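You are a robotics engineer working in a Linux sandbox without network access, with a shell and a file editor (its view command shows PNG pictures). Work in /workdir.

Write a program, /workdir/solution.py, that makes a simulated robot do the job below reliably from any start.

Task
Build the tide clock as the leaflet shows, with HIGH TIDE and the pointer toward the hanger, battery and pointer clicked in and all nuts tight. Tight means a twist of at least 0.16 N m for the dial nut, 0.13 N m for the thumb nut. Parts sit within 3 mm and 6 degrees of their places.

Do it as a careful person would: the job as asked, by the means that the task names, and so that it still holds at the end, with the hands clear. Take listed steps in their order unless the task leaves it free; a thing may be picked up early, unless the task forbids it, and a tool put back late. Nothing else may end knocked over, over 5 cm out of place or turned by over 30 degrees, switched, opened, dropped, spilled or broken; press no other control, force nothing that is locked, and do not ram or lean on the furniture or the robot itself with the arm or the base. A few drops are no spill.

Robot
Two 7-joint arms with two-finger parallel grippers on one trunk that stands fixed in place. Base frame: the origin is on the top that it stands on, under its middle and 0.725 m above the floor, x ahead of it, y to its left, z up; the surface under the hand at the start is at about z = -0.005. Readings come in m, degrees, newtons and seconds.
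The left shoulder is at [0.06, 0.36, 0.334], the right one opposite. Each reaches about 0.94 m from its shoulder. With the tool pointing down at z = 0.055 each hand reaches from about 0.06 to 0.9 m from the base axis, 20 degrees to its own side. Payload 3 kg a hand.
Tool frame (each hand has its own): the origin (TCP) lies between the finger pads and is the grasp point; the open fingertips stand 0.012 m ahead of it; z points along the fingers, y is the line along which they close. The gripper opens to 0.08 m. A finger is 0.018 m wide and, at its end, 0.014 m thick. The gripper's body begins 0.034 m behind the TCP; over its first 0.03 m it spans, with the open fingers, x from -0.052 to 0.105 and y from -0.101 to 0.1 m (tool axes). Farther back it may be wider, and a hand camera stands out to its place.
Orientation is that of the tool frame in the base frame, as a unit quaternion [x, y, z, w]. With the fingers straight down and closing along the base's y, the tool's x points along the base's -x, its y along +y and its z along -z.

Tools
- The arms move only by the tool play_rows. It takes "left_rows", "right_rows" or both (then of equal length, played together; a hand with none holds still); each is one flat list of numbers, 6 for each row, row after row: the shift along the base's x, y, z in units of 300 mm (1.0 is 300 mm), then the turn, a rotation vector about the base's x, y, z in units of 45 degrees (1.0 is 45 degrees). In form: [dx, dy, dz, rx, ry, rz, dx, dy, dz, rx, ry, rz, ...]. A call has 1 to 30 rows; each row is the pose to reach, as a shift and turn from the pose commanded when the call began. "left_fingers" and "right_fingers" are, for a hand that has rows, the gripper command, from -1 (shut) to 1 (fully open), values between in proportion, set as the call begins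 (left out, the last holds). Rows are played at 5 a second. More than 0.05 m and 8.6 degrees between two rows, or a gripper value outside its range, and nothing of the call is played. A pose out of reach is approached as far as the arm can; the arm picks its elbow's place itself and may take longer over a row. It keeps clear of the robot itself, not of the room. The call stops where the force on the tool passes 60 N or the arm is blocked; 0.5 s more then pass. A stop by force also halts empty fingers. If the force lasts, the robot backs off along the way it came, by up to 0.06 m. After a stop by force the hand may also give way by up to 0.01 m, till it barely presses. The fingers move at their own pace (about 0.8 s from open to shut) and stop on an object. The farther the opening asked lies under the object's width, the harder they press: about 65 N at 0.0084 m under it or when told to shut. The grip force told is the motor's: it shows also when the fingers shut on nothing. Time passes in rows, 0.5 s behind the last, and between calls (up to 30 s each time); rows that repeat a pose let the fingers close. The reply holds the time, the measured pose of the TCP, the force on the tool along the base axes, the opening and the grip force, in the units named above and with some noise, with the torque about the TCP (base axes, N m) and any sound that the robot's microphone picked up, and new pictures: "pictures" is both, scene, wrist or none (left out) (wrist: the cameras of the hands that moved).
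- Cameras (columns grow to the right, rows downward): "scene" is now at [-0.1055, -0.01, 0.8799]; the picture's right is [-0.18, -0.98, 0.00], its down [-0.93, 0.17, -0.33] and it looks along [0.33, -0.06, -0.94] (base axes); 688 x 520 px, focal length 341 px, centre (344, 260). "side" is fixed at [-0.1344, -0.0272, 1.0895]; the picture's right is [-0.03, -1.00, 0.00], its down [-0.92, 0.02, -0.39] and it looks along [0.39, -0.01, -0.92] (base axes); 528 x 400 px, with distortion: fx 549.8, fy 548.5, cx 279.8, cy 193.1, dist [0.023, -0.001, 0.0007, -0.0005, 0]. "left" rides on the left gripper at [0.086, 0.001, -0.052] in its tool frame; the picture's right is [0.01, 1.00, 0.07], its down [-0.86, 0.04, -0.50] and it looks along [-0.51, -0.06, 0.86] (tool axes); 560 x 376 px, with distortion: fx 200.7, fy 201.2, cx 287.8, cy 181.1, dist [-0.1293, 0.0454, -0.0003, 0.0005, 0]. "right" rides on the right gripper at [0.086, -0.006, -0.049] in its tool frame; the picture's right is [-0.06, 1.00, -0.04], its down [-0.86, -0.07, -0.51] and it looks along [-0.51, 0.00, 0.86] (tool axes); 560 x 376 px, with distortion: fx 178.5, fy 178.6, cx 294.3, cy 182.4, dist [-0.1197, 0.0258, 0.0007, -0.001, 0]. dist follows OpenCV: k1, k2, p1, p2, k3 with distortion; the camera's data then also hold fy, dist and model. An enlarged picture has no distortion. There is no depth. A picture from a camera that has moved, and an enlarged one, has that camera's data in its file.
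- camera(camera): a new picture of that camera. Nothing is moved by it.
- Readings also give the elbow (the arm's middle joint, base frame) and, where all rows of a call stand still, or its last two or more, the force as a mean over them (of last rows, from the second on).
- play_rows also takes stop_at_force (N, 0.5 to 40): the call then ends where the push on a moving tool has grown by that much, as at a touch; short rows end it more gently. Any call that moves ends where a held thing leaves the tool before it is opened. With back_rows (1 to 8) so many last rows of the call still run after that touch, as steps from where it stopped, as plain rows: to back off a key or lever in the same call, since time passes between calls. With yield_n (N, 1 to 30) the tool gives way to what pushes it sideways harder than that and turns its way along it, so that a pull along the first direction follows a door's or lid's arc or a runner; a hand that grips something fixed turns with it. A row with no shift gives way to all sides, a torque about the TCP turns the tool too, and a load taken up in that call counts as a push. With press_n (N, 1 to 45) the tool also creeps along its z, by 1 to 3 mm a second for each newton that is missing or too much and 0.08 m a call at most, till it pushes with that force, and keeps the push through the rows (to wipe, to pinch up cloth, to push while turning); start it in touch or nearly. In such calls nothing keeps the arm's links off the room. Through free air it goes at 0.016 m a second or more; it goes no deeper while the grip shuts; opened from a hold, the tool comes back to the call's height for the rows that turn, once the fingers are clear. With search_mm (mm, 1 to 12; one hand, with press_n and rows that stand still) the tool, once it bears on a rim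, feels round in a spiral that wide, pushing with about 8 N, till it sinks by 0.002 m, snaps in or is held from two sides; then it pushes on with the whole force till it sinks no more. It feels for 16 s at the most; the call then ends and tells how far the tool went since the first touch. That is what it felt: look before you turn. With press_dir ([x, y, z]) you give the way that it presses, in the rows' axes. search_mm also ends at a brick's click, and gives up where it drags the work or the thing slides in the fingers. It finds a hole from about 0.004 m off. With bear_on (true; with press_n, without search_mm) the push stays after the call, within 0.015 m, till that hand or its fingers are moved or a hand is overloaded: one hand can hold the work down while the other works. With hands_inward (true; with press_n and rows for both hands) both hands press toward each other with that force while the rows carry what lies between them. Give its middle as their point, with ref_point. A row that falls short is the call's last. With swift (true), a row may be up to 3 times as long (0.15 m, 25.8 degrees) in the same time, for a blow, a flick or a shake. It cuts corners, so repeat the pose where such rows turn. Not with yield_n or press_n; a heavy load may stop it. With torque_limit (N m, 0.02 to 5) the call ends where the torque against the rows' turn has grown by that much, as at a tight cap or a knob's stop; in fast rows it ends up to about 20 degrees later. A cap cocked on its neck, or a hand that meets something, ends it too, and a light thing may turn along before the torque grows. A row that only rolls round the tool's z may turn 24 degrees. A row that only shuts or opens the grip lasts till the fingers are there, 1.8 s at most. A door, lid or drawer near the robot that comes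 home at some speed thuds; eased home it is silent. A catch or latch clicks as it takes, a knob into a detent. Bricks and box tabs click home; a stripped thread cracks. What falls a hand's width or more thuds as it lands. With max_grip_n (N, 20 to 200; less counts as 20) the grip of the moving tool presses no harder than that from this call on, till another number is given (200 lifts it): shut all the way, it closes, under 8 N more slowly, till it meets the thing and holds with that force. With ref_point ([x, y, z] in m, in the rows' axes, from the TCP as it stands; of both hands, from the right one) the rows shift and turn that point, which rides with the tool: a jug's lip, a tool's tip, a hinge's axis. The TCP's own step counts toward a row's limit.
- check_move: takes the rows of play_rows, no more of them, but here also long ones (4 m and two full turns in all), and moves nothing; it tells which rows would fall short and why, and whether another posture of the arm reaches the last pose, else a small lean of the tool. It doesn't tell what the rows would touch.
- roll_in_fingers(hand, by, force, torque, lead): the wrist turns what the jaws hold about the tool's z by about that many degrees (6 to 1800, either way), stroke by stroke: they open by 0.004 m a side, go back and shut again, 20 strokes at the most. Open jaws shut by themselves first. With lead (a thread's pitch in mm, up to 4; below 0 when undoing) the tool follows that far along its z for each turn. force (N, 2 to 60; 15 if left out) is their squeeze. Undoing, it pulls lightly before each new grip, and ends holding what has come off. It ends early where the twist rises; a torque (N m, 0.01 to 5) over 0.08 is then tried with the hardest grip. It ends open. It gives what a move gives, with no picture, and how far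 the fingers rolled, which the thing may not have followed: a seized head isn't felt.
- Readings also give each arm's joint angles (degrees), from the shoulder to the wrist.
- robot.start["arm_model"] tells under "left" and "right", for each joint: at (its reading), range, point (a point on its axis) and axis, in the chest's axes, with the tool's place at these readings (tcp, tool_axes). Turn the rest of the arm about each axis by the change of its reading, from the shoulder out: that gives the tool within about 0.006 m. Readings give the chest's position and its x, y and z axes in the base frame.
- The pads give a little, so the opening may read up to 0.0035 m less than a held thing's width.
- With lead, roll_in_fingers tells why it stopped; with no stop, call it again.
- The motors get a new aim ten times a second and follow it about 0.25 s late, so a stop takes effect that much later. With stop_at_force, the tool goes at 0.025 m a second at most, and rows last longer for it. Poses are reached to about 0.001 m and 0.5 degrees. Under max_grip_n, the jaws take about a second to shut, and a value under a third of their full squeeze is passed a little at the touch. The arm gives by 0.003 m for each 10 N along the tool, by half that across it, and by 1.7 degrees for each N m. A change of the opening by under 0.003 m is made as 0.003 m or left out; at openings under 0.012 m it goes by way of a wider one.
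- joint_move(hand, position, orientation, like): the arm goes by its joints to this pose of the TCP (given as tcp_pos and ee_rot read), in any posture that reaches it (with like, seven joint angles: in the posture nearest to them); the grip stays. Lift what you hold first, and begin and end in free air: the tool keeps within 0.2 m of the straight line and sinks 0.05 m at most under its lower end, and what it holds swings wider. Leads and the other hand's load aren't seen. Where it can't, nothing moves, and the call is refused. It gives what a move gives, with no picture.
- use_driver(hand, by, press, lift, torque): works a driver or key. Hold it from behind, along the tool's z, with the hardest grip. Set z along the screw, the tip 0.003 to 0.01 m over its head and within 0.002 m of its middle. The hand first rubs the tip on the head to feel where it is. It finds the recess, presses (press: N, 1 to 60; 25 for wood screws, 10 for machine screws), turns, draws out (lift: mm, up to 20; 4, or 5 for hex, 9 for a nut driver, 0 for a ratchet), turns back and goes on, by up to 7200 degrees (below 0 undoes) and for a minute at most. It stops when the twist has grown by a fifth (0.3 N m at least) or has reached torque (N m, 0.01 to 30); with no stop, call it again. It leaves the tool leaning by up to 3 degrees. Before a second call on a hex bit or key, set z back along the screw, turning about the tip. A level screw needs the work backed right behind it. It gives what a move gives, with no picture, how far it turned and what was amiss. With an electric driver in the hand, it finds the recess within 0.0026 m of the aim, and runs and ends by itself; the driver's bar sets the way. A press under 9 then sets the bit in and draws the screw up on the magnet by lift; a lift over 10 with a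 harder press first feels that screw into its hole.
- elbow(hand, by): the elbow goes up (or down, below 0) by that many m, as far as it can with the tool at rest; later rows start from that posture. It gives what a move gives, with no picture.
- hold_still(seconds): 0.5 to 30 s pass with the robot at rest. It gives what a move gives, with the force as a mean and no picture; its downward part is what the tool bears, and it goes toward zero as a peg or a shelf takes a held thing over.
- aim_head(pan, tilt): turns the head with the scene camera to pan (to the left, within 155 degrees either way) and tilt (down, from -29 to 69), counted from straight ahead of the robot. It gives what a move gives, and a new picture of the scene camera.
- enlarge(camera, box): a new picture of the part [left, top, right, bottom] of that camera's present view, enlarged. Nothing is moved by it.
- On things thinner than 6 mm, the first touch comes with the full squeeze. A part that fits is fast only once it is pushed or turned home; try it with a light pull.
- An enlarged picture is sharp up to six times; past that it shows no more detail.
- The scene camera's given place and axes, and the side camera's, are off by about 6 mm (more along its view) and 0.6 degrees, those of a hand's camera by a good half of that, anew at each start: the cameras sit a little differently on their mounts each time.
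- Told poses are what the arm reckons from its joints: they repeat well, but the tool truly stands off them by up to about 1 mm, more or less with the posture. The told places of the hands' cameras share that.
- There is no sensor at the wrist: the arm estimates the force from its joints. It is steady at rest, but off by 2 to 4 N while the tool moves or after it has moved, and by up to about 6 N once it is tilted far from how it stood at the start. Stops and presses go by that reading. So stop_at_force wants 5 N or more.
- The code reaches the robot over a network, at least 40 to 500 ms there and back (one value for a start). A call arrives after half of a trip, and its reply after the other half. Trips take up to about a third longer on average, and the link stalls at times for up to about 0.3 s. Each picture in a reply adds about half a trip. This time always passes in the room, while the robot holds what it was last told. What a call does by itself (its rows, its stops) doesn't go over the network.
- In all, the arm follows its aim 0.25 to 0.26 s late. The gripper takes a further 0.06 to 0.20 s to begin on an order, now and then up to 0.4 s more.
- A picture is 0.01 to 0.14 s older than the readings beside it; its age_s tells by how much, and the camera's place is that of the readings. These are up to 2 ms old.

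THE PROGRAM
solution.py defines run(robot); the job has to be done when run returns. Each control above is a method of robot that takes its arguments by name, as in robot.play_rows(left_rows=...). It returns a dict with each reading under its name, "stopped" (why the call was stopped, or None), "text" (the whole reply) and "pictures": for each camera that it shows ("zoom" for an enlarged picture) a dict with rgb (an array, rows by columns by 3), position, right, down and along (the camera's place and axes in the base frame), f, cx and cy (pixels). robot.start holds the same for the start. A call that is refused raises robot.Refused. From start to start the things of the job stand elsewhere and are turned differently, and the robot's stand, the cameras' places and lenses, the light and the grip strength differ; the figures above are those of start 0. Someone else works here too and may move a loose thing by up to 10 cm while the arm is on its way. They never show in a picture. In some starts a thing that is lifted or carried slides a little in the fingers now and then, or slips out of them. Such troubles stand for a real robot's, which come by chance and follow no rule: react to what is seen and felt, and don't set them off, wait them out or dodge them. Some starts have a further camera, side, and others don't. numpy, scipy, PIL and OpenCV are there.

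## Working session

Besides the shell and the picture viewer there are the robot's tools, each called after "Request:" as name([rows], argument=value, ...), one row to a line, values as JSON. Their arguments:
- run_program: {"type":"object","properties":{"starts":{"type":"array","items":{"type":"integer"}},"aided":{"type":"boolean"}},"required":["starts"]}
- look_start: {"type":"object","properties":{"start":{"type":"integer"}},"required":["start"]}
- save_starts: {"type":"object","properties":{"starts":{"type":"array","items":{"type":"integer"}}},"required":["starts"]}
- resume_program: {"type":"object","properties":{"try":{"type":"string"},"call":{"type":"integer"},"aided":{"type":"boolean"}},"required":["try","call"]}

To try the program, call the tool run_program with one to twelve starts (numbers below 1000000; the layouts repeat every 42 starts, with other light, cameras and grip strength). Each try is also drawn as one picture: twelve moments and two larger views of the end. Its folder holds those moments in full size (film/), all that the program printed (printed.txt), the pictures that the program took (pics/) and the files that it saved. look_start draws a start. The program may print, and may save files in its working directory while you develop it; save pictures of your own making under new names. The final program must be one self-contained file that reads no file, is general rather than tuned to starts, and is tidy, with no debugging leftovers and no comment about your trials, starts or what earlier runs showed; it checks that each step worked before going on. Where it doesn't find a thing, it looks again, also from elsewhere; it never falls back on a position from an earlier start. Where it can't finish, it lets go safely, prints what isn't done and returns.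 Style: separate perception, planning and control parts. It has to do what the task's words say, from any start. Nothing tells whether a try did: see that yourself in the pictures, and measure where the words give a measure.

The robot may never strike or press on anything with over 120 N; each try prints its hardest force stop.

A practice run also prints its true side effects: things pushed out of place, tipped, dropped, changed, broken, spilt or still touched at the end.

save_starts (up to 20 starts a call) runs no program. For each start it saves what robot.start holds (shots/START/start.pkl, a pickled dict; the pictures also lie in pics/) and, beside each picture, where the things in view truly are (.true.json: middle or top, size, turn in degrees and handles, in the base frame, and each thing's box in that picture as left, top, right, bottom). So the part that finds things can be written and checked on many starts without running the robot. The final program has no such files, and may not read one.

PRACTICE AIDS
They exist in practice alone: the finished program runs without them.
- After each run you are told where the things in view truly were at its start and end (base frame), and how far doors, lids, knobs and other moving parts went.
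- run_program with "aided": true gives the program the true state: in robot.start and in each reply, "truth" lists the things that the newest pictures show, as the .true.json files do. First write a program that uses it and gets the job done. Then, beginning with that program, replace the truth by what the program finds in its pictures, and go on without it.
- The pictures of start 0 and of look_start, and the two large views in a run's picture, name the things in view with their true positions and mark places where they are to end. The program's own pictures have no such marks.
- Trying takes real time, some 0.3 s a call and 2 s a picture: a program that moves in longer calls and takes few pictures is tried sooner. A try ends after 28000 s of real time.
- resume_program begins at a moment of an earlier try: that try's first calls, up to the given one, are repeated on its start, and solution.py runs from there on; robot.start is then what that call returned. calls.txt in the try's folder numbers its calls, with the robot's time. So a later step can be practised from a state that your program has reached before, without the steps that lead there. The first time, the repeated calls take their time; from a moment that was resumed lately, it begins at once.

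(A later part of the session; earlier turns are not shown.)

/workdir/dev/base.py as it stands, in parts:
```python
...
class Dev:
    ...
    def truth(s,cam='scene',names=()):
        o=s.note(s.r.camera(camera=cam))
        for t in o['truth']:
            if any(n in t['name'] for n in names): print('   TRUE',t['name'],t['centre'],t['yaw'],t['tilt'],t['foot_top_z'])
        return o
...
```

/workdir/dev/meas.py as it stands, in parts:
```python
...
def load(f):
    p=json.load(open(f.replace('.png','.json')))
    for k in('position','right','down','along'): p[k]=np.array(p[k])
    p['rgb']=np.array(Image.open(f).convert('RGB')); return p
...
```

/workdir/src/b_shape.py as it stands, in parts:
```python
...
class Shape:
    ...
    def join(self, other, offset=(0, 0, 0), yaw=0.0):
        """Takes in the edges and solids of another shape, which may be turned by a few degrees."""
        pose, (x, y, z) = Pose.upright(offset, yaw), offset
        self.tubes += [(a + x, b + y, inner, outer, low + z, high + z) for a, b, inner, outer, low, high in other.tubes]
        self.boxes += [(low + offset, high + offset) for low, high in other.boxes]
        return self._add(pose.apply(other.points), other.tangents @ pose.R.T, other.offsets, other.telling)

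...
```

```bash
cd /workdir && W=150 ./lg 028_start12 | grep -n "fit_part\|PRINT"; W=150 ./lg 028_start2 448 545 all | grep -v "gauge_nut case\|gauge_nut thumb\|enlarge\|check" 
```

```text
12: 17   14 >> fit_part movement real48
38: 62  111 >> fit_part battery real143
69:120  210 >> fit_part dial real250
86:145  249 >> fit_part dial nut real296
159:212  393 >> fit_part pointer real531
171:238  439 PRINT Setback: the right hand did not get through: stopped in row 12 (right hand): the held thing left the tool; the commanded pose is now th
180:252  447 >> fit_part pointer real591
203:298  522 >> fit_part ring real697
219:324  561 >> fit_part first thumb nut real747
227:338  586 PRINT Setback: the left hand did not get through: stopped in row 4 (left hand): the held thing left the tool; the commanded pose is now the m
230:348  600 PRINT Setback: the case is not to be seen
237:356  600 >> fit_part first thumb nut real798
254:385  650 PRINT Setback: the first thumb nut does not go into its place
257:397  673 PRINT Not done: first thumb nut, second thumb nut
448  562   seen case [385.4 -53.4 -8.7] yaw123.9 sc0.64 ERR[0.4 0.1 -0.7] y-0.1
448  562   seen thumb nut [466.2 60.6 -8.7] yaw0.0 sc0.94 ERR[1.2 0.6 -0.7]
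448  562   seen thumb nut [206.4 -101.3 -8.7] yaw0.0 sc0.85 ERR[-1.6 0.7 -0.7]
448  562   seen rest [246.8 197.9 -8.7] yaw96.7 sc0.85 
448  562 >> fit_part first thumb nut real863
448  562 >> choose thumb nut first thumb nut real863
449  562 >> study  thumb nut   real864
451  569   . play_ r 16 [544.9 59.0 90.0] F [1.0 -1.6 -0.5] Tz 0.09 w28.6 
452  569   find_again True thumb nut [464.9 61.1 -8.7] yaw0.0 sc0.81 ERR[-0.1 1.1 -0.7]
453  569   move right clock [0 0 6] 210 pitch 0.0 cost0.00
453  569 >> take  thumb nut  real868
455  571   . play_ r 5 [465.1 61.2 82.2] F [2.1 -0.8 -0.1] Tz 0.05 w28.6 
456  574   . play_ r 3 [464.3 61.6 24.8] F [-0.1 -1.6 -0.5] Tz 0.15 w28.6 
457  574   triangulate thumb nut [465.2 60.8 -7.9] yaw0.0 d [0.2 -0.2 0.7] sc0.57 n169 ERR[0.2 0.8 0.1]
457  574   triangulate thumb nut [465.2 60.8 -7.9] yaw0.0 d [0.0 -0.1 0.0] sc0.76 n89 ERR[0.2 0.8 0.1]
458  575   . play_ r 1 [464.2 61.5 24.9] F [-0.1 -1.5 -0.4] Tz 0.15 w28.6 
459  577   . play_ r 7 [464.9 61.2 9.8] F [0.5 -1.0 -1.1] Tz 0.12 w28.6 
460  578   . play_ r 1 [464.9 61.2 9.8] F [0.3 -0.9 -1.2] Tz 0.12 w19.1 
461  579   . play_ r 4 [464.9 60.8 87.3] F [-0.2 -2.4 -0.4] Tz -0.07 w19.1 
461  579 >> bring_over  first thumb nut real877
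463  581   . play_ r 5 [347.0 2.1 91.5] F [2.4 -1.5 1.4] Tz 0.21 w19.1 
464  581   track_clock case [385.4 -54.2 -8.7] yaw124.1 d [0.0 -0.1 -0.1] sc0.45 n466 ERR[0.4 -0.7 -0.7] y0.1
465  581   line_up thumb nut [346.8 2.2 74.1] yaw4.1 tilt0.5 d [-0.2 0.3 0.4] sc0.82 n71 ERR[-0.2 0.2 0.1] truetilt1
465  581   line_up thumb nut [346.6 2.1 74.3] yaw4.1 tilt0.8 d [-0.9 -0.5 0.6] sc0.83 n70 ERR[-0.4 0.1 0.3] truetilt1
465  581 >> lower_into  first thumb nut real881
466  582   . play_ r 1 [347.5 1.8 76.9] F [0.1 -0.9 0.3] Tz 0.19 w19.1 
467  585   . play_ r 12 [347.3 2.1 66.6] F [-0.2 -2.6 3.7] Tz 0.18 w18.9 
468  586   . play_ r 1 [347.3 2.1 66.6] F [-0.9 -3.4 6.7] Tz 0.18 w18.9 
468  586   landed at 59.20 off [-0.4 0.6 7.1]
468  586 >> screw_down  first thumb nut real889
469  587   . play_ r 1 [347.3 2.1 66.7] F [0.7 -1.4 0.8] Tz 0.18 w18.9 
470  590   . play_ r 11 [347.9 2.0 66.7] F [1.4 -1.6 0.3] Tz 0.1 w18.1 
471  594   . play_ r 16 [347.4 1.1 65.7] F [3.8 -3.9 0.9] Tz 0.19 w18.1 
472  594   = gauge_nut 5.34
473  597   . play_ r 14 [347.2 1.7 65.2] F [0.2 -1.3 -0.1] Tz 0.16 w28.1 
474  601   . play_ r 15 [347.6 2.1 64.2] F [1.1 -0.9 1.3] Tz 0.12 w18.1 
475  601   = gauge_nut 5.26
476  605   . play_ r 14 [347.1 1.6 65.4] F [0.4 -1.4 0.4] Tz 0.18 w28.1 
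477  609   . play_ r 15 [347.8 0.9 64.6] F [3.8 -3.4 0.3] Tz 0.14 w18.1 
478  609   = gauge_nut 3.82
479  613   . play_ r 14 [347.6 0.3 63.8] F [0.8 -1.2 1.8] Tz 0.15 w28.1 
480  617   . play_ r 15 [347.9 0.4 62.8] F [0.6 -2.4 1.3] Tz 0.07 w18.1 
481  617   = gauge_nut 3.49
482  621   . play_ r 14 [347.6 0.6 62.9] F [-0.2 -3.1 -0.1] Tz 0.02 w28.1 
483  624   . play_ r 15 [348.7 0.5 62.0] F [1.8 -2.8 -0.4] Tz 0.19 w18.1 
484  624   = gauge_nut 3.69
485  628   . play_ r 14 [348.6 0.1 63.7] F [0.1 -0.6 0.4] Tz 0.06 w28.1 
486  632   . play_ r 15 [348.7 -0.3 63.0] F [4.3 -2.9 0.9] Tz -0.09 w18.1 
487  632   = gauge_nut 2.93
488  636   . play_ r 14 [348.2 0.5 62.8] F [-0.6 -2.8 0.3] Tz -0.02 w28.1 
489  640   . play_ r 15 [348.4 0.3 61.7] F [0.2 -0.8 0.1] Tz 0.15 w18.1 
490  640   = gauge_nut 1.22
491  644   . play_ r 14 [348.5 -0.4 60.9] F [0.6 -1.5 -1.2] Tz 0.17 w28.1 
492  647   . play_ r 15 [349.2 -0.2 60.7] F [2.6 -1.1 2.8] Tz 0.09 w18.1 
493  647   = gauge_nut 0.96
494  651   . play_ r 14 [349.2 -0.5 60.7] F [1.3 -1.6 0.9] Tz -0.09 w28.1 
495  654   . play_ r 11 [349.2 -0.6 60.6] F [0.8 -2.3 5.5] Tz 0.22 w18.1 
496  654   = gauge_nut 0.89
497  658   . play_ r 10 [349.5 -0.3 60.1] F [0.9 -0.8 -0.6] Tz 0.2 w28.1 
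498  661   . play_ r 10 [349.6 -0.8 60.0] F [0.6 -2.4 0.0] Tz 0.18 w18.1 
499  661   = gauge_nut 2.12
500  664   . play_ r 10 [349.5 -0.8 61.5] F [0.9 -1.6 -0.5] Tz 0.03 w28.1 
501  668   . play_ r 16 [349.4 -0.5 61.3] F [-0.9 -0.6 2.6] Tz 0.22 w18.1 
502  668   = gauge_nut 0.75
503  672   . play_ r 14 [349.7 -1.1 61.0] F [0.9 -0.2 -0.7] Tz 0.17 w28.1 
504  674   . play_ r 8 [349.6 -1.1 59.7] F [1.3 -0.4 0.9] Tz 0.08 w18.1 
505  674   = gauge_nut 1.50
506  676   . play_ r 8 [349.9 -0.9 60.6] F [1.0 -1.1 0.4] Tz 0.02 w28.1 
507  680   . play_ r 16 [350.1 -0.7 61.3] F [1.7 -2.0 3.5] Tz 0.14 w18.1 
508  680   = gauge_nut 1.83
509  684   . play_ r 14 [349.8 -0.9 61.3] F [0.5 0.5 -0.1] Tz 0.04 w28.1 
510  688   . play_ r 15 [349.4 -0.8 61.1] F [0.8 -1.9 2.0] Tz 0.27 w18.1 
511  688   = gauge_nut 0.72
512  692   . play_ r 14 [348.7 -1.0 60.6] F [1.1 -0.8 1.7] Tz 0.13 w28.1 
513  694   . play_ r 8 [349.7 -1.1 60.2] F [1.4 -0.4 1.5] Tz 0.22 w18.1 
514  694   = gauge_nut 1.14
515  696   . play_ r 6 [348.9 -1.2 61.0] F [1.5 -1.4 -0.2] Tz 0.09 w28.1 
516  700   . play_ r 14 [348.9 -0.9 60.7] F [1.6 -3.0 4.8] Tz 0.19 w18.1 
517  700   = gauge_nut 0.91
518  704   . play_ r 14 [348.7 -0.8 60.3] F [0.9 -2.1 0.8] Tz 0.19 w28.1 
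519  707   . play_ r 11 [348.3 -1.3 60.1] F [0.0 -2.3 0.2] Tz 0.14 w18.1 
520  707   = gauge_nut 0.54
521  710   . play_ r 8 [349.0 -0.9 59.9] F [1.0 -1.5 0.1] Tz 0.0 w28.1 
521  710 >> tighten  first thumb nut  real1186
522  711   . play_ r 1 [349.0 -0.9 59.9] F [1.1 -1.3 0.0] Tz -0.02 w18.1 
523  712   . play_ r 5 [348.9 -0.7 59.9] F [-4.5 -10.1 30.9] Tz -0.06 w18.1 
524  713   . play_ r 1 [350.6 0.9 59.6] F [0.8 -1.8 24.2] Tz 0.31 w18.1 
525  713   watch_turning case [387.0 -56.8 -8.6] yaw124.3 d [0.0 -0.1 0.2] sc0.16 n326 ERR[-17.1 -18.4 -0.6] y-19.7
525  713   watch_turning case [380.6 -61.4 -8.4] yaw118.1 d [0.8 -0.6 0.3] sc0.16 n335 ERR[-23.5 -23.1 -0.4] y-25.9
525  713   = watch_turning None
525  713   = tighten None
525  713 PRINT Setback: the clock has moved away under the hand
525  713 >> free_hands real1197
526  714   . play_ r 1 [349.4 -0.1 59.8] F [2.6 0.0 2.6] Tz 0.36 w18.1 
527  715   . play_ r 1 [348.4 -1.1 58.8] F [1.2 -2.0 0.1] Tz 0.26 w23.1 
528  716   . play_ r 2 [349.1 -0.8 102.1] F [1.8 -1.8 0.2] Tz 0.11 w23.1 
528  716 >> survey real1204
530  722   . play_ r 24 [404.5 -347.5 512.4] F [0.9 -1.3 -1.4] Tz 0.14 w23.1 
531  723   . elbow r 0 [404.4 -347.4 512.2] F [-0.3 -0.7 -0.7] Tz 0.16 w23.1 right hand out of reach, approached as far as the arm can: row 1
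532  724   . play_ r 1 [399.4 -359.3 529.9] F [0.9 -2.0 1.1] Tz 0.02 w23.1 
533  725   . joint r 0 [400.3 -360.0 530.1] F [0.4 -1.3 1.1] Tz 0.08 w23.1 
541  725   seen case [407.4 -43.3 -8.7] yaw140.7 sc0.52 ERR[4.3 -4.0 -0.7] y-3.3
541  725   seen thumb nut [206.4 -101.2 -8.7] yaw0.0 sc0.86 ERR[-1.6 0.8 -0.7]
541  725   seen rest [246.8 197.9 -8.7] yaw96.7 sc0.85 
541  725 >> fit_part first thumb nut real1220
541  725 >> study  case  real1220
543  732   . play_ r 12 [417.2 -43.7 197.7] F [1.6 -0.8 -1.3] Tz 0.12 w23.1 
544  732   find_again True case [406.6 -36.0 -8.7] yaw143.8 sc0.47 ERR[3.5 3.3 -0.7] y-0.2
544  732 >> screw_down  first thumb nut real1225
```

```bash
cd /workdir && cat > dev/tr.py <<'E'
import sys,pickle,glob
TR=pickle.load(open(glob.glob('/workdir/runs/%s*/truth.pkl'%sys.argv[1])[0],'rb'))
a,b=int(sys.argv[2]),int(sys.argv[3]); names=sys.argv[4:]
for n in sorted(TR):
    if a<=n<=b:
        s=' | '.join('%s %s z%s y%s t%s'%(t['name'][-9:],[round(x*1e3) for x in t['centre'][:2]],[round(x*1e3) for x in t['foot_top_z']],t['yaw'],t['tilt']) for t in TR[n] if any(k in t['name'] for k in names))
        if s: print(n,s)
E
python dev/tr.py 028_start2 460 545 case thumb; python - <<'E'
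import pickle
TR=pickle.load(open('/workdir/runs/028_start2/truth.pkl','rb'))
k=sorted(TR)[-1]; print(TR[k][0])
E
ls runs/028_start2 | grep -v "ov_"; cat runs/028_start2/printed.txt | tail -20
```

```text
460 lock case [368, -65] z[-8, 57] y124.0 t0 | thumb nut [465, 61] z[-8, 5] y-3.0 t0 | thumb nut [208, -102] z[-8, 5] y-155.0 t0
461 lock case [368, -65] z[-8, 57] y124.0 t0 | thumb nut [465, 61] z[70, 82] y-3.0 t0 | thumb nut [208, -102] z[-8, 5] y-155.0 t0
462 lock case [368, -65] z[-8, 57] y124.0 t0 | thumb nut [465, 61] z[70, 82] y-3.0 t0 | thumb nut [208, -102] z[-8, 5] y-155.0 t0
463 lock case [368, -65] z[-8, 57] y124.0 t0 | thumb nut [347, 2] z[74, 87] y1.0 t1 | thumb nut [208, -102] z[-8, 5] y-155.0 t0
464 lock case [368, -65] z[-8, 57] y124.0 t0 | thumb nut [347, 2] z[74, 87] y1.0 t1 | thumb nut [208, -102] z[-8, 5] y-155.0 t0
465 lock case [368, -65] z[-8, 57] y124.0 t0 | thumb nut [347, 2] z[74, 87] y1.0 t1 | thumb nut [208, -102] z[-8, 5] y-155.0 t0
466 lock case [368, -65] z[-8, 57] y124.0 t0 | thumb nut [347, 2] z[59, 72] y1.0 t1 | thumb nut [208, -102] z[-8, 5] y-155.0 t0
467 lock case [368, -65] z[-8, 57] y124.0 t0 | thumb nut [347, 2] z[49, 62] y0.0 t0 | thumb nut [208, -102] z[-8, 5] y-155.0 t0
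468 lock case [368, -65] z[-8, 57] y124.0 t0 | thumb nut [347, 2] z[49, 62] y0.0 t0 | thumb nut [208, -102] z[-8, 5] y-155.0 t0
469 lock case [368, -65] z[-8, 57] y124.0 t0 | thumb nut [347, 2] z[49, 62] y0.0 t0 | thumb nut [208, -102] z[-8, 5] y-155.0 t0
470 lock case [306, 60] z[-8, 57] y-36.0 t0 | thumb nut [349, 3] z[49, 62] y-157.0 t0 | thumb nut [208, -102] z[-8, 5] y-155.0 t0
471 lock case [306, 60] z[-8, 57] y-38.0 t0 | thumb nut [347, 2] z[48, 61] y-97.0 t0 | thumb nut [208, -102] z[-8, 5] y-155.0 t0
472 lock case [306, 60] z[-8, 57] y-38.0 t0 | thumb nut [347, 2] z[48, 61] y-97.0 t0 | thumb nut [208, -102] z[-8, 5] y-155.0 t0
473 lock case [306, 60] z[-8, 57] y-38.0 t0 | thumb nut [347, 3] z[48, 61] y-97.0 t0 | thumb nut [208, -102] z[-8, 5] y-155.0 t0
474 lock case [307, 59] z[-8, 57] y-38.0 t0 | thumb nut [348, 2] z[47, 60] y-8.0 t0 | thumb nut [208, -102] z[-8, 5] y-155.0 t0
475 lock case [307, 59] z[-8, 57] y-38.0 t0 | thumb nut [348, 2] z[47, 60] y-8.0 t0 | thumb nut [208, -102] z[-8, 5] y-155.0 t0
476 lock case [307, 59] z[-8, 57] y-38.0 t0 | thumb nut [348, 2] z[47, 60] y-8.0 t0 | thumb nut [208, -102] z[-8, 5] y-155.0 t0
477 lock case [307, 59] z[-8, 57] y-38.0 t0 | thumb nut [348, 2] z[47, 59] y81.0 t0 | thumb nut [208, -102] z[-8, 5] y-155.0 t0
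478 lock case [307, 59] z[-8, 57] y-38.0 t0 | thumb nut [348, 2] z[47, 59] y81.0 t0 | thumb nut [208, -102] z[-8, 5] y-155.0 t0
479 lock case [307, 59] z[-8, 57] y-38.0 t0 | thumb nut [347, 1] z[47, 59] y81.0 t0 | thumb nut [208, -102] z[-8, 5] y-155.0 t0
480 lock case [308, 58] z[-8, 57] y-38.0 t0 | thumb nut [348, 1] z[46, 59] y171.0 t0 | thumb nut [208, -102] z[-8, 5] y-155.0 t0
481 lock case [308, 58] z[-8, 57] y-38.0 t0 | thumb nut [348, 1] z[46, 59] y171.0 t0 | thumb nut [208, -102] z[-8, 5] y-155.0 t0
482 lock case [308, 58] z[-8, 57] y-38.0 t0 | thumb nut [348, 1] z[46, 59] y171.0 t0 | thumb nut [208, -102] z[-8, 5] y-155.0 t0
483 lock case [309, 58] z[-8, 57] y-38.0 t0 | thumb nut [349, 0] z[45, 58] y-99.0 t0 | thumb nut [208, -102] z[-8, 5] y-155.0 t0
484 lock case [309, 58] z[-8, 57] y-38.0 t0 | thumb nut [349, 0] z[45, 58] y-99.0 t0 | thumb nut [208, -102] z[-8, 5] y-155.0 t0
485 lock case [309, 58] z[-8, 57] y-38.0 t0 | thumb nut [349, 0] z[45, 58] y-99.0 t0 | thumb nut [208, -102] z[-8, 5] y-155.0 t0
486 lock case [309, 58] z[-8, 57] y-38.0 t0 | thumb nut [349, 0] z[45, 57] y-9.0 t0 | thumb nut [208, -102] z[-8, 5] y-155.0 t0
487 lock case [309, 58] z[-8, 57] y-38.0 t0 | thumb nut [349, 0] z[45, 57] y-9.0 t0 | thumb nut [208, -102] z[-8, 5] y-155.0 t0
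488 lock case [308, 58] z[-8, 57] y-38.0 t0 | thumb nut [349, 0] z[44, 57] y-9.0 t0 | thumb nut [208, -102] z[-8, 5] y-155.0 t0
489 lock case [308, 58] z[-8, 57] y-38.0 t0 | thumb nut [349, 0] z[44, 56] y81.0 t0 | thumb nut [208, -102] z[-8, 5] y-155.0 t0
490 lock case [308, 58] z[-8, 57] y-38.0 t0 | thumb nut [349, 0] z[44, 56] y81.0 t0 | thumb nut [208, -102] z[-8, 5] y-155.0 t0
491 lock case [308, 58] z[-8, 57] y-38.0 t0 | thumb nut [349, 0] z[44, 56] y81.0 t0 | thumb nut [208, -102] z[-8, 5] y-155.0 t0
492 lock case [390, -57] z[-8, 57] y142.0 t0 | thumb nut [349, 0] z[44, 56] y171.0 t0 | thumb nut [208, -102] z[-8, 5] y-155.0 t0
493 lock case [390, -57] z[-8, 57] y142.0 t0 | thumb nut [349, 0] z[44, 56] y171.0 t0 | thumb nut [208, -102] z[-8, 5] y-155.0 t0
494 lock case [390, -57] z[-8, 57] y142.0 t0 | thumb nut [349, 0] z[44, 56] y171.0 t0 | thumb nut [208, -102] z[-8, 5] y-155.0 t0
495 lock case [303, 53] z[-8, 57] y-33.0 t0 | thumb nut [349, -1] z[43, 56] y-11.0 t0 | thumb nut [208, -102] z[-8, 5] y-155.0 t0
496 lock case [303, 53] z[-8, 57] y-33.0 t0 | thumb nut [349, -1] z[43, 56] y-11.0 t0 | thumb nut [208, -102] z[-8, 5] y-155.0 t0
497 lock case [303, 53] z[-8, 57] y-33.0 t0 | thumb nut [349, -1] z[44, 56] y-11.0 t0 | thumb nut [208, -102] z[-8, 5] y-155.0 t0
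498 lock case [415, -29] z[-8, 57] y173.0 t0 | thumb nut [350, 0] z[43, 56] y-170.0 t0 | thumb nut [208, -102] z[-8, 5] y-155.0 t0
499 lock case [415, -29] z[-8, 57] y173.0 t0 | thumb nut [350, 0] z[43, 56] y-170.0 t0 | thumb nut [208, -102] z[-8, 5] y-155.0 t0
500 lock case [415, -29] z[-8, 57] y173.0 t0 | thumb nut [350, 0] z[43, 56] y-169.0 t0 | thumb nut [208, -102] z[-8, 5] y-155.0 t0
501 lock case [391, 57] z[-8, 57] y-110.0 t0 | thumb nut [349, 0] z[43, 56] y-98.0 t0 | thumb nut [208, -102] z[-8, 5] y-155.0 t0
502 lock case [391, 57] z[-8, 57] y-110.0 t0 | thumb nut [349, 0] z[43, 56] y-98.0 t0 | thumb nut [208, -102] z[-8, 5] y-155.0 t0
503 lock case [391, 57] z[-8, 57] y-110.0 t0 | thumb nut [349, 0] z[43, 56] y-98.0 t0 | thumb nut [208, -102] z[-8, 5] y-155.0 t0
504 lock case [393, -57] z[-8, 57] y145.0 t0 | thumb nut [350, -1] z[43, 56] y154.0 t0 | thumb nut [208, -102] z[-8, 5] y-155.0 t0
505 lock case [393, -57] z[-8, 57] y145.0 t0 | thumb nut [350, -1] z[43, 56] y154.0 t0 | thumb nut [208, -102] z[-8, 5] y-155.0 t0
506 lock case [393, -57] z[-8, 57] y145.0 t0 | thumb nut [350, -1] z[43, 56] y155.0 t0 | thumb nut [208, -102] z[-8, 5] y-155.0 t0
507 lock case [418, 19] z[-8, 57] y-147.0 t0 | thumb nut [351, -1] z[43, 56] y-143.0 t0 | thumb nut [208, -102] z[-8, 5] y-155.0 t0
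508 lock case [418, 19] z[-8, 57] y-147.0 t0 | thumb nut [351, -1] z[43, 56] y-143.0 t0 | thumb nut [208, -102] z[-8, 5] y-155.0 t0
509 lock case [418, 19] z[-8, 57] y-147.0 t0 | thumb nut [351, -1] z[43, 56] y-143.0 t0 | thumb nut [208, -102] z[-8, 5] y-155.0 t0
510 lock case [326, 66] z[-8, 57] y-54.0 t0 | thumb nut [349, 0] z[43, 56] y-53.0 t0 | thumb nut [208, -102] z[-8, 5] y-155.0 t0
511 lock case [326, 66] z[-8, 57] y-54.0 t0 | thumb nut [349, 0] z[43, 56] y-53.0 t0 | thumb nut [208, -102] z[-8, 5] y-155.0 t0
512 lock case [326, 66] z[-8, 57] y-54.0 t0 | thumb nut [349, 0] z[43, 56] y-53.0 t0 | thumb nut [208, -102] z[-8, 5] y-155.0 t0
513 lock case [418, 17] z[-8, 57] y-148.0 t0 | thumb nut [350, -2] z[43, 56] y-148.0 t0 | thumb nut [208, -102] z[-8, 5] y-155.0 t0
514 lock case [418, 17] z[-8, 57] y-148.0 t0 | thumb nut [350, -2] z[43, 56] y-148.0 t0 | thumb nut [208, -102] z[-8, 5] y-155.0 t0
515 lock case [418, 17] z[-8, 57] y-148.0 t0 | thumb nut [350, -2] z[43, 56] y-148.0 t0 | thumb nut [208, -102] z[-8, 5] y-155.0 t0
516 lock case [303, 53] z[-8, 57] y-32.0 t0 | thumb nut [349, -1] z[43, 56] y-35.0 t0 | thumb nut [208, -102] z[-8, 5] y-155.0 t0
517 lock case [303, 53] z[-8, 57] y-32.0 t0 | thumb nut [349, -1] z[43, 56] y-35.0 t0 | thumb nut [208, -102] z[-8, 5] y-155.0 t0
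518 lock case [303, 53] z[-8, 57] y-32.0 t0 | thumb nut [349, -1] z[43, 56] y-35.0 t0 | thumb nut [208, -102] z[-8, 5] y-155.0 t0
519 lock case [408, -39] z[-8, 57] y165.0 t0 | thumb nut [349, -1] z[43, 56] y160.0 t0 | thumb nut [208, -102] z[-8, 5] y-155.0 t0
520 lock case [408, -39] z[-8, 57] y165.0 t0 | thumb nut [349, -1] z[43, 56] y160.0 t0 | thumb nut [208, -102] z[-8, 5] y-155.0 t0
521 lock case [408, -39] z[-8, 57] y165.0 t0 | thumb nut [349, -1] z[43, 56] y160.0 t0 | thumb nut [208, -102] z[-8, 5] y-155.0 t0
522 lock case [408, -39] z[-8, 57] y165.0 t0 | thumb nut [349, -1] z[43, 56] y160.0 t0 | thumb nut [208, -102] z[-8, 5] y-155.0 t0
523 lock case [408, -39] z[-8, 57] y165.0 t0 | thumb nut [349, -1] z[43, 56] y160.0 t0 | thumb nut [208, -102] z[-8, 5] y-155.0 t0
524 lock case [392, -55] z[-8, 57] y144.0 t0 | thumb nut [350, 1] z[43, 56] y138.0 t0 | thumb nut [208, -102] z[-8, 5] y-155.0 t0
525 lock case [392, -55] z[-8, 57] y144.0 t0 | thumb nut [350, 1] z[43, 56] y138.0 t0 | thumb nut [208, -102] z[-8, 5] y-155.0 t0
526 lock case [391, -56] z[-8, 57] y144.0 t0 | thumb nut [349, 0] z[43, 56] y138.0 t0 | thumb nut [208, -102] z[-8, 5] y-155.0 t0
527 lock case [391, -56] z[-8, 57] y144.0 t0 | thumb nut [349, 0] z[43, 56] y138.0 t0 | thumb nut [208, -102] z[-8, 5] y-155.0 t0
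528 lock case [391, -56] z[-8, 57] y144.0 t0 | thumb nut [349, 0] z[43, 56] y138.0 t0 | thumb nut [208, -102] z[-8, 5] y-155.0 t0
529 lock case [391, -56] z[-8, 57] y144.0 t0 | thumb nut [349, 0] z[43, 56] y138.0 t0 | thumb nut [208, -102] z[-8, 5] y-155.0 t0
530 lock case [391, -56] z[-8, 57] y144.0 t0 | thumb nut [349, 0] z[43, 56] y138.0 t0 | thumb nut [208, -102] z[-8, 5] y-155.0 t0
531 lock case [391, -56] z[-8, 57] y144.0 t0 | thumb nut [349, 0] z[43, 56] y138.0 t0 | thumb nut [208, -102] z[-8, 5] y-155.0 t0
532 lock case [391, -56] z[-8, 57] y144.0 t0 | thumb nut [349, 0] z[43, 56] y138.0 t0 | thumb nut [208, -102] z[-8, 5] y-155.0 t0
533 lock case [391, -56] z[-8, 57] y144.0 t0 | thumb nut [349, 0] z[43, 56] y138.0 t0 | thumb nut [208, -102] z[-8, 5] y-155.0 t0
534 lock case [391, -56] z[-8, 57] y144.0 t0 | thumb nut [349, 0] z[43, 56] y138.0 t0 | thumb nut [208, -102] z[-8, 5] y-155.0 t0
535 lock case [391, -56] z[-8, 57] y144.0 t0 | thumb nut [349, 0] z[43, 56] y138.0 t0 | thumb nut [208, -102] z[-8, 5] y-155.0 t0
536 lock case [391, -56] z[-8, 57] y144.0 t0 | thumb nut [349, 0] z[43, 56] y138.0 t0 | thumb nut [208, -102] z[-8, 5] y-155.0 t0
537 lock case [391, -56] z[-8, 57] y144.0 t0 | thumb nut [349, 0] z[43, 56] y138.0 t0 | thumb nut [208, -102] z[-8, 5] y-155.0 t0
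538 lock case [391, -56] z[-8, 57] y144.0 t0 | thumb nut [349, 0] z[43, 56] y138.0 t0 | thumb nut [208, -102] z[-8, 5] y-155.0 t0
539 lock case [391, -56] z[-8, 57] y144.0 t0 | thumb nut [349, 0] z[43, 56] y138.0 t0 | thumb nut [208, -102] z[-8, 5] y-155.0 t0
540 lock case [391, -56] z[-8, 57] y144.0 t0 | thumb nut [349, 0] z[43, 56] y138.0 t0 | thumb nut [208, -102] z[-8, 5] y-155.0 t0
541 lock case [391, -56] z[-8, 57] y144.0 t0 | thumb nut [349, 0] z[43, 56] y138.0 t0 | thumb nut [208, -102] z[-8, 5] y-155.0 t0
542 lock case [391, -56] z[-8, 57] y144.0 t0 | thumb nut [349, 0] z[43, 56] y138.0 t0 | thumb nut [208, -102] z[-8, 5] y-155.0 t0
543 lock case [391, -56] z[-8, 57] y144.0 t0 | thumb nut [349, 0] z[43, 56] y138.0 t0 | thumb nut [208, -102] z[-8, 5] y-155.0 t0
544 lock case [391, -56] z[-8, 57] y144.0 t0 | thumb nut [349, 0] z[43, 56] y138.0 t0 | thumb nut [208, -102] z[-8, 5] y-155.0 t0
545 lock case [391, -56] z[-8, 57] y144.0 t0 | thumb nut [349, 0] z[43, 56] y138.0 t0 | thumb nut [208, -102] z[-8, 5] y-155.0 t0
{'name': 'wooden clock case', 'centre': [0.37, -0.067, 0.024], 'size': [0.156, 0.197, 0.064], 'yaw': 125.0, 'tilt': 0, 'foot_top_z': [-0.008, 0.057]}
calls.txt
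film
film.png
log.txt
ov
pics
printed.txt
solution.py
state_119.pkl
state_140.pkl
state_161.pkl
state_17.pkl
state_186.pkl
state_268.pkl
state_293.pkl
state_354.pkl
state_448.pkl
state_541.pkl
state_57.pkl
state_82.pkl
truth.pkl
[45] Setback: the movement is no longer under the hand
[128] Setback: the dial is no longer under the hand
[149] Setback: the dial is no longer under the hand
[428] Setback: the first thumb nut does not go into its place
[525] Setback: the clock has moved away under the hand
[553] Setback: the clock has moved away under the hand
[561] Not done: first thumb nut, second thumb nut
```

```bash
cd /workdir && W=150 ./lg 028_start11 | grep "fit_part\|PRINT\|landed\|calib \|lower_into"; python dev/tr.py 028_start11 150 215 movement dial | awk 'NR%2==0' | cut -c1-170 | sed -n 1,22p;  python dev/tr.py 028_start12 160 212 case "dial nut" | cut -d' ' -f1,4- | uniq -f1 | cut -c1-120
```

```text
 17   10 >> fit_part movement real46
 37   64   calib right [-0.7 0.2 -1.2] [-0.46 -0.71  0.1 ] size1.0717 level-9.2 ['0.92', '0.92', '0.85', '0.84', '0.91', '0.92', '0.92', '0.71'] ERR[-
 54   82 >> lower_into  movement real113
 57   90   landed at 7.04 off [0.4 0.5 1.1]
 62   94 >> fit_part battery real127
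 84  135   calib left [0.8 0.1 1.5] [ 0.12 -0.09 -0.08] size1.0716 level-9.7 ['0.76', '0.81', '0.76', '0.76', '0.76', '0.76', '0.81', '0.81'] ERR[-0.7
102  156 >> lower_into  battery real195
105  164   landed at 20.54 off [0.4 -0.9 3.4]
117  178 >> fit_part dial real222
134  197 >> lower_into  dial real243
168  245   landed at 33.33 off [-0.7 -0.6 1.4]
173  248 >> fit_part dial nut real318
191  272 PRINT Setback: the right hand did not get through: stopped in row 7 (right hand): the held thing left the tool; the commanded pose is now the
205  278 >> fit_part dial nut real357
222  305 >> lower_into  dial nut real382
316  415   landed at 42.47 off [1.8 -0.4 8.0]
316  415 PRINT Setback: the dial nut does not go into its place
320  422 PRINT Setback: the right hand did not get through: stopped in row 3 (right hand): the force on the tool changed by as much as was asked; the 
324  426 PRINT Setback: the right hand did not get through: stopped in row 3 (right hand): the force on the tool changed by as much as was asked; the 
328  431 PRINT Setback: the right hand did not get through: stopped in row 3 (right hand): the force on the tool changed by as much as was asked; the 
332  436 PRINT Setback: the right hand did not get through: stopped in row 3 (right hand): the force on the tool changed by as much as was asked; the 
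332  436 PRINT Not done: dial nut, pointer, ring, first thumb nut, second thumb nut
151  movement [403, -5] z[-3, 48] y91.0 t0 | tide dial [398, -6] z[27, 41] y92.0 t0 | dial nut [360, -505] z[-10, 0] y30.0 t0
153  movement [403, -6] z[-3, 48] y91.0 t0 | tide dial [399, -6] z[26, 39] y92.0 t0 | dial nut [360, -505] z[-10, 0] y30.0 t0
155  movement [403, -6] z[-3, 48] y91.0 t0 | tide dial [399, -6] z[26, 39] y92.0 t0 | dial nut [360, -505] z[-10, 0] y30.0 t0
157  movement [403, -6] z[-3, 48] y91.0 t0 | tide dial [399, -5] z[27, 41] y92.0 t0 | dial nut [360, -505] z[-10, 0] y30.0 t0
159  movement [403, -5] z[-3, 48] y91.0 t0 | tide dial [400, -6] z[26, 39] y92.0 t0 | dial nut [360, -505] z[-10, 0] y30.0 t0
161  movement [403, -5] z[-3, 48] y91.0 t0 | tide dial [399, -5] z[26, 39] y92.0 t0 | dial nut [360, -505] z[-10, 0] y30.0 t0
163  movement [403, -5] z[-3, 48] y91.0 t0 | tide dial [398, -5] z[27, 40] y92.0 t0 | dial nut [360, -505] z[-10, 0] y30.0 t0
165  movement [403, -5] z[-3, 48] y91.0 t0 | tide dial [399, -5] z[26, 39] y92.0 t0 | dial nut [360, -505] z[-10, 0] y30.0 t0
167  movement [403, -5] z[-3, 48] y91.0 t0 | tide dial [398, -5] z[26, 39] y92.0 t0 | dial nut [360, -505] z[-10, 0] y30.0 t0
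169  movement [403, -5] z[-3, 48] y91.0 t0 | tide dial [398, -5] z[26, 39] y92.0 t0 | dial nut [360, -505] z[-10, 0] y30.0 t0
171  movement [403, -5] z[-3, 48] y91.0 t0 | tide dial [398, -5] z[26, 39] y92.0 t0 | dial nut [360, -505] z[-10, 0] y30.0 t0
173  movement [403, -5] z[-3, 48] y91.0 t0 | tide dial [398, -5] z[26, 39] y92.0 t0 | dial nut [360, -505] z[-10, 0] y30.0 t0
175  movement [403, -5] z[-3, 48] y91.0 t0 | tide dial [398, -5] z[26, 39] y92.0 t0 | dial nut [360, -505] z[-10, 0] y30.0 t0
177  movement [403, -5] z[-3, 48] y91.0 t0 | tide dial [398, -5] z[26, 39] y92.0 t0 | dial nut [360, -505] z[-10, 0] y30.0 t0
179  movement [403, -5] z[-3, 48] y91.0 t0 | tide dial [398, -5] z[26, 39] y92.0 t0 | dial nut [360, -505] z[-10, 0] y30.0 t0
181  movement [403, -5] z[-3, 48] y91.0 t0 | tide dial [398, -5] z[26, 39] y92.0 t0 | dial nut [360, -505] z[-10, 0] y30.0 t0
183  movement [403, -5] z[-3, 48] y91.0 t0 | tide dial [398, -5] z[26, 39] y92.0 t0 | dial nut [360, -505] z[-10, 0] y30.0 t0
185  movement [403, -5] z[-3, 48] y91.0 t0 | tide dial [398, -5] z[26, 39] y92.0 t0 | dial nut [360, -505] z[-10, 0] y30.0 t0
187  movement [403, -5] z[-3, 48] y91.0 t0 | tide dial [398, -5] z[26, 39] y92.0 t0 | dial nut [360, -505] z[-10, 0] y30.0 t0
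189  movement [403, -5] z[-3, 48] y91.0 t0 | tide dial [398, -5] z[26, 39] y92.0 t0 | dial nut [359, -505] z[74, 84] y30.0 t0
191  movement [403, -5] z[-3, 48] y91.0 t0 | tide dial [398, -5] z[26, 39] y92.0 t0 | dial nut [440, -380] z[-10, 0] y27.0 t0
193  movement [403, -5] z[-3, 48] y91.0 t0 | tide dial [398, -5] z[26, 39] y92.0 t0 | dial nut [440, -380] z[-10, 0] y27.0 t0
160 [401, 68] z[-6, 59] y-123.0 t0 | dial nut [182, -223] z[-6, 3] y108.0 t0
161 [401, 68] z[-6, 59] y-123.0 t0 | dial nut [183, -224] z[-6, 3] y108.0 t0
162 [401, 68] z[-6, 59] y-123.0 t0 | dial nut [182, -223] z[73, 81] y108.0 t0
163 [401, 68] z[-6, 59] y-123.0 t0 | dial nut [182, -223] z[72, 81] y108.0 t0
164 [401, 68] z[-6, 59] y-123.0 t0 | dial nut [384, 79] z[77, 86] y151.0 t0
167 [401, 68] z[-6, 59] y-123.0 t0 | dial nut [384, 79] z[51, 60] y151.0 t0
168 [401, 68] z[-6, 59] y-123.0 t0 | dial nut [384, 79] z[35, 43] y152.0 t0
169 [401, 68] z[-6, 59] y-123.0 t0 | dial nut [384, 79] z[34, 43] y152.0 t0
170 [401, 68] z[-6, 59] y-123.0 t0 | dial nut [384, 79] z[35, 43] y152.0 t0
171 [385, 100] z[-6, 59] y0.0 t0 | dial nut [385, 80] z[35, 43] y-82.0 t0
172 [385, 100] z[-6, 59] y0.0 t0 | dial nut [384, 79] z[34, 43] y-21.0 t0
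175 [384, 101] z[-6, 59] y0.0 t0 | dial nut [383, 81] z[33, 42] y70.0 t0
177 [384, 101] z[-6, 59] y0.0 t0 | dial nut [383, 80] z[33, 42] y70.0 t0
178 [383, 102] z[-6, 59] y0.0 t0 | dial nut [383, 81] z[32, 41] y161.0 t0
181 [383, 102] z[-6, 59] y0.0 t0 | dial nut [382, 82] z[32, 40] y-104.0 t0
184 [382, 103] z[-6, 59] y0.0 t0 | dial nut [382, 82] z[31, 40] y-13.0 t0
187 [382, 103] z[-6, 59] y0.0 t0 | dial nut [382, 83] z[30, 39] y79.0 t0
190 [382, 103] z[-6, 59] y0.0 t0 | dial nut [382, 83] z[30, 38] y169.0 t0
193 [386, 105] z[-6, 59] y-12.0 t0 | dial nut [381, 85] z[30, 38] y104.0 t0
196 [400, 96] z[-6, 59] y-57.0 t0 | dial nut [382, 84] z[30, 38] y53.0 t0
199 [369, 99] z[-6, 59] y42.0 t0 | dial nut [383, 84] z[30, 38] y146.0 t0
201 [369, 100] z[-6, 59] y42.0 t0 | dial nut [383, 84] z[30, 38] y146.0 t0
202 [369, 100] z[-6, 59] y42.0 t0 | dial nut [382, 84] z[30, 38] y147.0 t0
203 [369, 100] z[-6, 59] y42.0 t0 | dial nut [383, 84] z[30, 38] y146.0 t0
204 [369, 100] z[-6, 59] y42.0 t0 | dial nut [383, 84] z[30, 38] y135.0 t0
206 [369, 100] z[-6, 59] y41.0 t0 | dial nut [382, 85] z[30, 38] y134.0 t0
207 [368, 100] z[-6, 59] y41.0 t0 | dial nut [382, 85] z[30, 38] y135.0 t0
209 [368, 100] z[-6, 59] y41.0 t0 | dial nut [383, 84] z[30, 38] y135.0 t0
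```

```bash
cd /workdir && python dev/tr.py 028_start11 221 250 movement dial | cut -c1-170; W=150 ./lg 028_start11 217 236 all; python dev/tr.py 028_start2 229 264 case "dial nut" | cut -d' ' -f1,4- | uniq -f1 | cut -c1-120
```

```text
221  movement [403, -5] z[-3, 48] y91.0 t0 | tide dial [398, -5] z[26, 39] y92.0 t0 | dial nut [398, -5] z[79, 88] y68.0 t0
222  movement [403, -5] z[-3, 48] y91.0 t0 | tide dial [398, -5] z[26, 39] y92.0 t0 | dial nut [398, -5] z[79, 88] y68.0 t0
223  movement [403, -5] z[-3, 48] y91.0 t0 | tide dial [398, -5] z[26, 39] y92.0 t0 | dial nut [398, -5] z[52, 61] y68.0 t0
224  movement [403, -5] z[-3, 48] y91.0 t0 | tide dial [398, -5] z[26, 39] y92.0 t0 | dial nut [399, -5] z[35, 45] y68.0 t0
225  movement [403, -5] z[-3, 48] y91.0 t0 | tide dial [398, -5] z[26, 39] y92.0 t0 | dial nut [399, -5] z[35, 45] y68.0 t0
226  movement [403, -5] z[-3, 48] y91.0 t0 | tide dial [398, -5] z[26, 39] y92.0 t0 | dial nut [399, -5] z[35, 45] y68.0 t0
227  movement [403, -5] z[-2, 50] y91.0 t0 | tide dial [399, -5] z[27, 40] y91.0 t0 | dial nut [399, -5] z[37, 46] y68.0 t0
228  movement [403, -5] z[-3, 48] y91.0 t0 | tide dial [399, -5] z[26, 39] y92.0 t0 | dial nut [399, -5] z[35, 45] y68.0 t0
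229  movement [403, -5] z[-3, 48] y91.0 t0 | tide dial [399, -5] z[26, 39] y92.0 t0 | dial nut [399, -5] z[35, 45] y68.0 t0
230  movement [403, -5] z[-2, 50] y91.0 t0 | tide dial [399, -5] z[26, 40] y92.0 t0 | dial nut [399, -5] z[37, 46] y67.0 t0
231  movement [403, -5] z[-3, 48] y91.0 t0 | tide dial [399, -5] z[26, 39] y92.0 t0 | dial nut [399, -5] z[36, 45] y67.0 t0
232  movement [403, -5] z[-3, 48] y91.0 t0 | tide dial [399, -5] z[26, 39] y92.0 t0 | dial nut [399, -5] z[35, 45] y67.0 t0
233  movement [403, -5] z[-2, 50] y91.0 t0 | tide dial [398, -5] z[27, 40] y92.0 t0 | dial nut [399, -5] z[37, 47] y67.0 t0
234  movement [403, -5] z[-3, 48] y91.0 t0 | tide dial [398, -5] z[26, 39] y92.0 t0 | dial nut [399, -5] z[35, 45] y67.0 t0
235  movement [403, -5] z[-3, 48] y91.0 t0 | tide dial [398, -5] z[26, 39] y92.0 t0 | dial nut [399, -5] z[35, 45] y67.0 t0
236  movement [403, -5] z[-2, 50] y91.0 t0 | tide dial [399, -5] z[27, 40] y92.0 t0 | dial nut [399, -5] z[37, 46] y67.0 t0
237  movement [403, -5] z[-3, 48] y91.0 t0 | tide dial [399, -5] z[26, 39] y92.0 t0 | dial nut [399, -5] z[35, 45] y67.0 t0
238  movement [403, -5] z[-3, 48] y91.0 t0 | tide dial [399, -5] z[26, 39] y92.0 t0 | dial nut [399, -5] z[35, 45] y67.0 t0
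239  movement [403, -5] z[-2, 50] y91.0 t0 | tide dial [399, -5] z[27, 40] y92.0 t0 | dial nut [399, -5] z[37, 46] y67.0 t0
240  movement [403, -5] z[-3, 48] y91.0 t0 | tide dial [399, -5] z[26, 39] y92.0 t0 | dial nut [399, -5] z[35, 45] y67.0 t0
241  movement [403, -5] z[-3, 48] y91.0 t0 | tide dial [399, -5] z[26, 39] y92.0 t0 | dial nut [399, -5] z[35, 45] y67.0 t0
242  movement [403, -5] z[-2, 50] y91.0 t0 | tide dial [399, -5] z[27, 40] y92.0 t0 | dial nut [399, -5] z[37, 46] y67.0 t0
243  movement [403, -5] z[-3, 48] y91.0 t0 | tide dial [399, -5] z[26, 39] y92.0 t0 | dial nut [399, -5] z[36, 45] y67.0 t0
244  movement [404, -5] z[-3, 48] y91.0 t0 | tide dial [399, -5] z[26, 39] y92.0 t0 | dial nut [399, -5] z[35, 45] y67.0 t0
245  movement [404, -5] z[-2, 50] y91.0 t0 | tide dial [400, -5] z[26, 40] y92.0 t0 | dial nut [400, -5] z[37, 46] y67.0 t0
246  movement [404, -5] z[-3, 48] y91.0 t0 | tide dial [400, -5] z[26, 39] y92.0 t0 | dial nut [400, -5] z[36, 45] y67.0 t0
247  movement [404, -5] z[-3, 48] y91.0 t0 | tide dial [400, -5] z[26, 39] y92.0 t0 | dial nut [400, -5] z[35, 45] y67.0 t0
248  movement [404, -4] z[-2, 50] y91.0 t0 | tide dial [400, -4] z[26, 40] y92.0 t0 | dial nut [400, -4] z[37, 46] y67.0 t0
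249  movement [404, -4] z[-3, 49] y91.0 t0 | tide dial [400, -5] z[26, 39] y92.0 t0 | dial nut [400, -4] z[36, 45] y67.0 t0
250  movement [404, -4] z[-3, 49] y91.0 t0 | tide dial [400, -5] z[26, 39] y92.0 t0 | dial nut [400, -4] z[36, 45] y67.0 t0
217  301   . play_ r 1 [440.7 -380.0 5.8] F [-0.6 -0.9 -0.3] Tz -0.05 w18.0 
218  302   . play_ r 4 [440.2 -379.8 88.9] F [0.1 0.5 -0.2] Tz -0.27 w18.0 
218  302 >> bring_over  dial nut real376
219  302   . check right ok
220  305   . play_ r 10 [397.7 -4.6 93.7] F [0.4 0.0 0.0] Tz 0.01 w17.6 
221  305   . enlarge right
221  305   track_clock case [399.4 -5.5 -9.8] yaw90.7 d [0.0 -0.7 -0.0] sc0.57 n304 ERR[-0.1 0.1 0.2] y-0.3
222  305   . enlarge right
222  305   line_up dial nut [398.1 -5.2 79.1] yaw46.7 tilt0.1 d [0.5 -0.4 0.0] sc0.84 n67 ERR[0.1 -0.2 0.1]
222  305   line_up dial nut [398.1 -5.3 79.2] yaw46.7 tilt0.2 d [-0.1 -0.5 0.1] sc0.83 n67 ERR[0.1 -0.3 0.2]
222  305   line_up movement [398.9 -5.2 -3.3] yaw90.9 d [-0.0 0.1 0.0] sc0.74 n45 ERR[0.2 -0.1 -0.3] y-0.1
222  305 >> lower_into  dial nut real382
223  308   . play_ r 2 [398.3 -4.7 66.8] F [0.3 0.2 -0.2] Tz 0.04 w17.6 
224  312   . play_ r 23 [398.5 -4.4 50.6] F [0.0 0.7 0.4] Tz 0.15 w17.6 stopped in row 20 (right hand): FORCE
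225  313   . play_ r 1 [398.6 -4.4 50.5] F [-1.0 -0.7 5.9] Tz 0.16 w17.6 
226  313   . enlarge right
226  313   track_clock case [398.9 -5.2 -9.6] yaw90.8 d [0.3 -0.5 0.1] sc0.61 n254 ERR[-0.6 0.4 0.4] y-0.2
227  314   . play_ r 2 [398.6 -4.6 51.7] F [0.3 0.3 -1.2] Tz 0.06 w17.6 
228  316   . play_ r 9 [399.0 -4.5 50.5] F [0.2 0.0 0.2] Tz 0.03 w17.6 stopped in row 5 (right hand): FORCE
229  317   . play_ r 1 [399.1 -4.5 50.4] F [-1.2 -1.5 5.7] Tz 0.03 w17.6 
230  318   . play_ r 2 [398.9 -4.3 51.9] F [0.7 -0.9 -1.8] Tz 0.03 w17.6 
231  319   . play_ r 9 [398.8 -4.5 50.6] F [0.1 -1.4 -0.8] Tz -0.02 w17.6 stopped in row 4 (right hand): FORCE
232  320   . play_ r 1 [398.9 -4.5 50.5] F [-1.3 -2.7 5.4] Tz -0.01 w17.6 
233  321   . play_ r 2 [398.5 -4.6 52.0] F [1.9 -0.8 -2.3] Tz -0.08 w17.6 
234  323   . play_ r 9 [398.5 -4.4 50.4] F [0.9 0.4 -0.2] Tz -0.05 w17.6 stopped in row 5 (right hand): FORCE
235  324   . play_ r 1 [398.5 -4.4 50.3] F [-0.4 -1.1 5.2] Tz -0.04 w17.6 
236  325   . play_ r 2 [398.2 -4.4 51.8] F [1.3 0.1 -2.9] Tz -0.04 w17.2 
229 [404, -71] z[-8, 57] y-134.0 t0 | dial nut [389, -58] z[49, 58] y-1.0 t0
230 [404, -71] z[-8, 57] y-134.0 t0 | dial nut [389, -58] z[32, 41] y-1.0 t0
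233 [373, -69] z[-8, 57] y124.0 t0 | dial nut [390, -58] z[32, 41] y-100.0 t0
234 [373, -69] z[-8, 57] y124.0 t0 | dial nut [389, -57] z[31, 40] y-40.0 t0
237 [373, -69] z[-8, 57] y124.0 t0 | dial nut [389, -57] z[31, 39] y50.0 t0
240 [372, -69] z[-8, 57] y124.0 t0 | dial nut [389, -57] z[30, 39] y140.0 t0
242 [372, -69] z[-8, 57] y124.0 t0 | dial nut [389, -57] z[30, 38] y140.0 t0
243 [372, -69] z[-8, 57] y124.0 t0 | dial nut [389, -57] z[29, 38] y-130.0 t0
246 [372, -68] z[-8, 57] y124.0 t0 | dial nut [389, -56] z[29, 37] y-40.0 t0
248 [372, -68] z[-8, 57] y124.0 t0 | dial nut [389, -56] z[28, 37] y-40.0 t0
249 [372, -67] z[-8, 57] y123.0 t0 | dial nut [389, -55] z[28, 36] y60.0 t0
252 [372, -67] z[-8, 57] y122.0 t0 | dial nut [390, -56] z[28, 36] y141.0 t0
254 [372, -67] z[-8, 57] y122.0 t0 | dial nut [389, -56] z[27, 36] y141.0 t0
255 [372, -67] z[-8, 57] y122.0 t0 | dial nut [389, -57] z[27, 36] y142.0 t0
256 [372, -67] z[-8, 57] y122.0 t0 | dial nut [390, -57] z[27, 36] y142.0 t0
257 [372, -67] z[-8, 57] y122.0 t0 | dial nut [390, -57] z[27, 36] y122.0 t0
259 [372, -67] z[-8, 57] y121.0 t0 | dial nut [389, -56] z[27, 36] y122.0 t0
```

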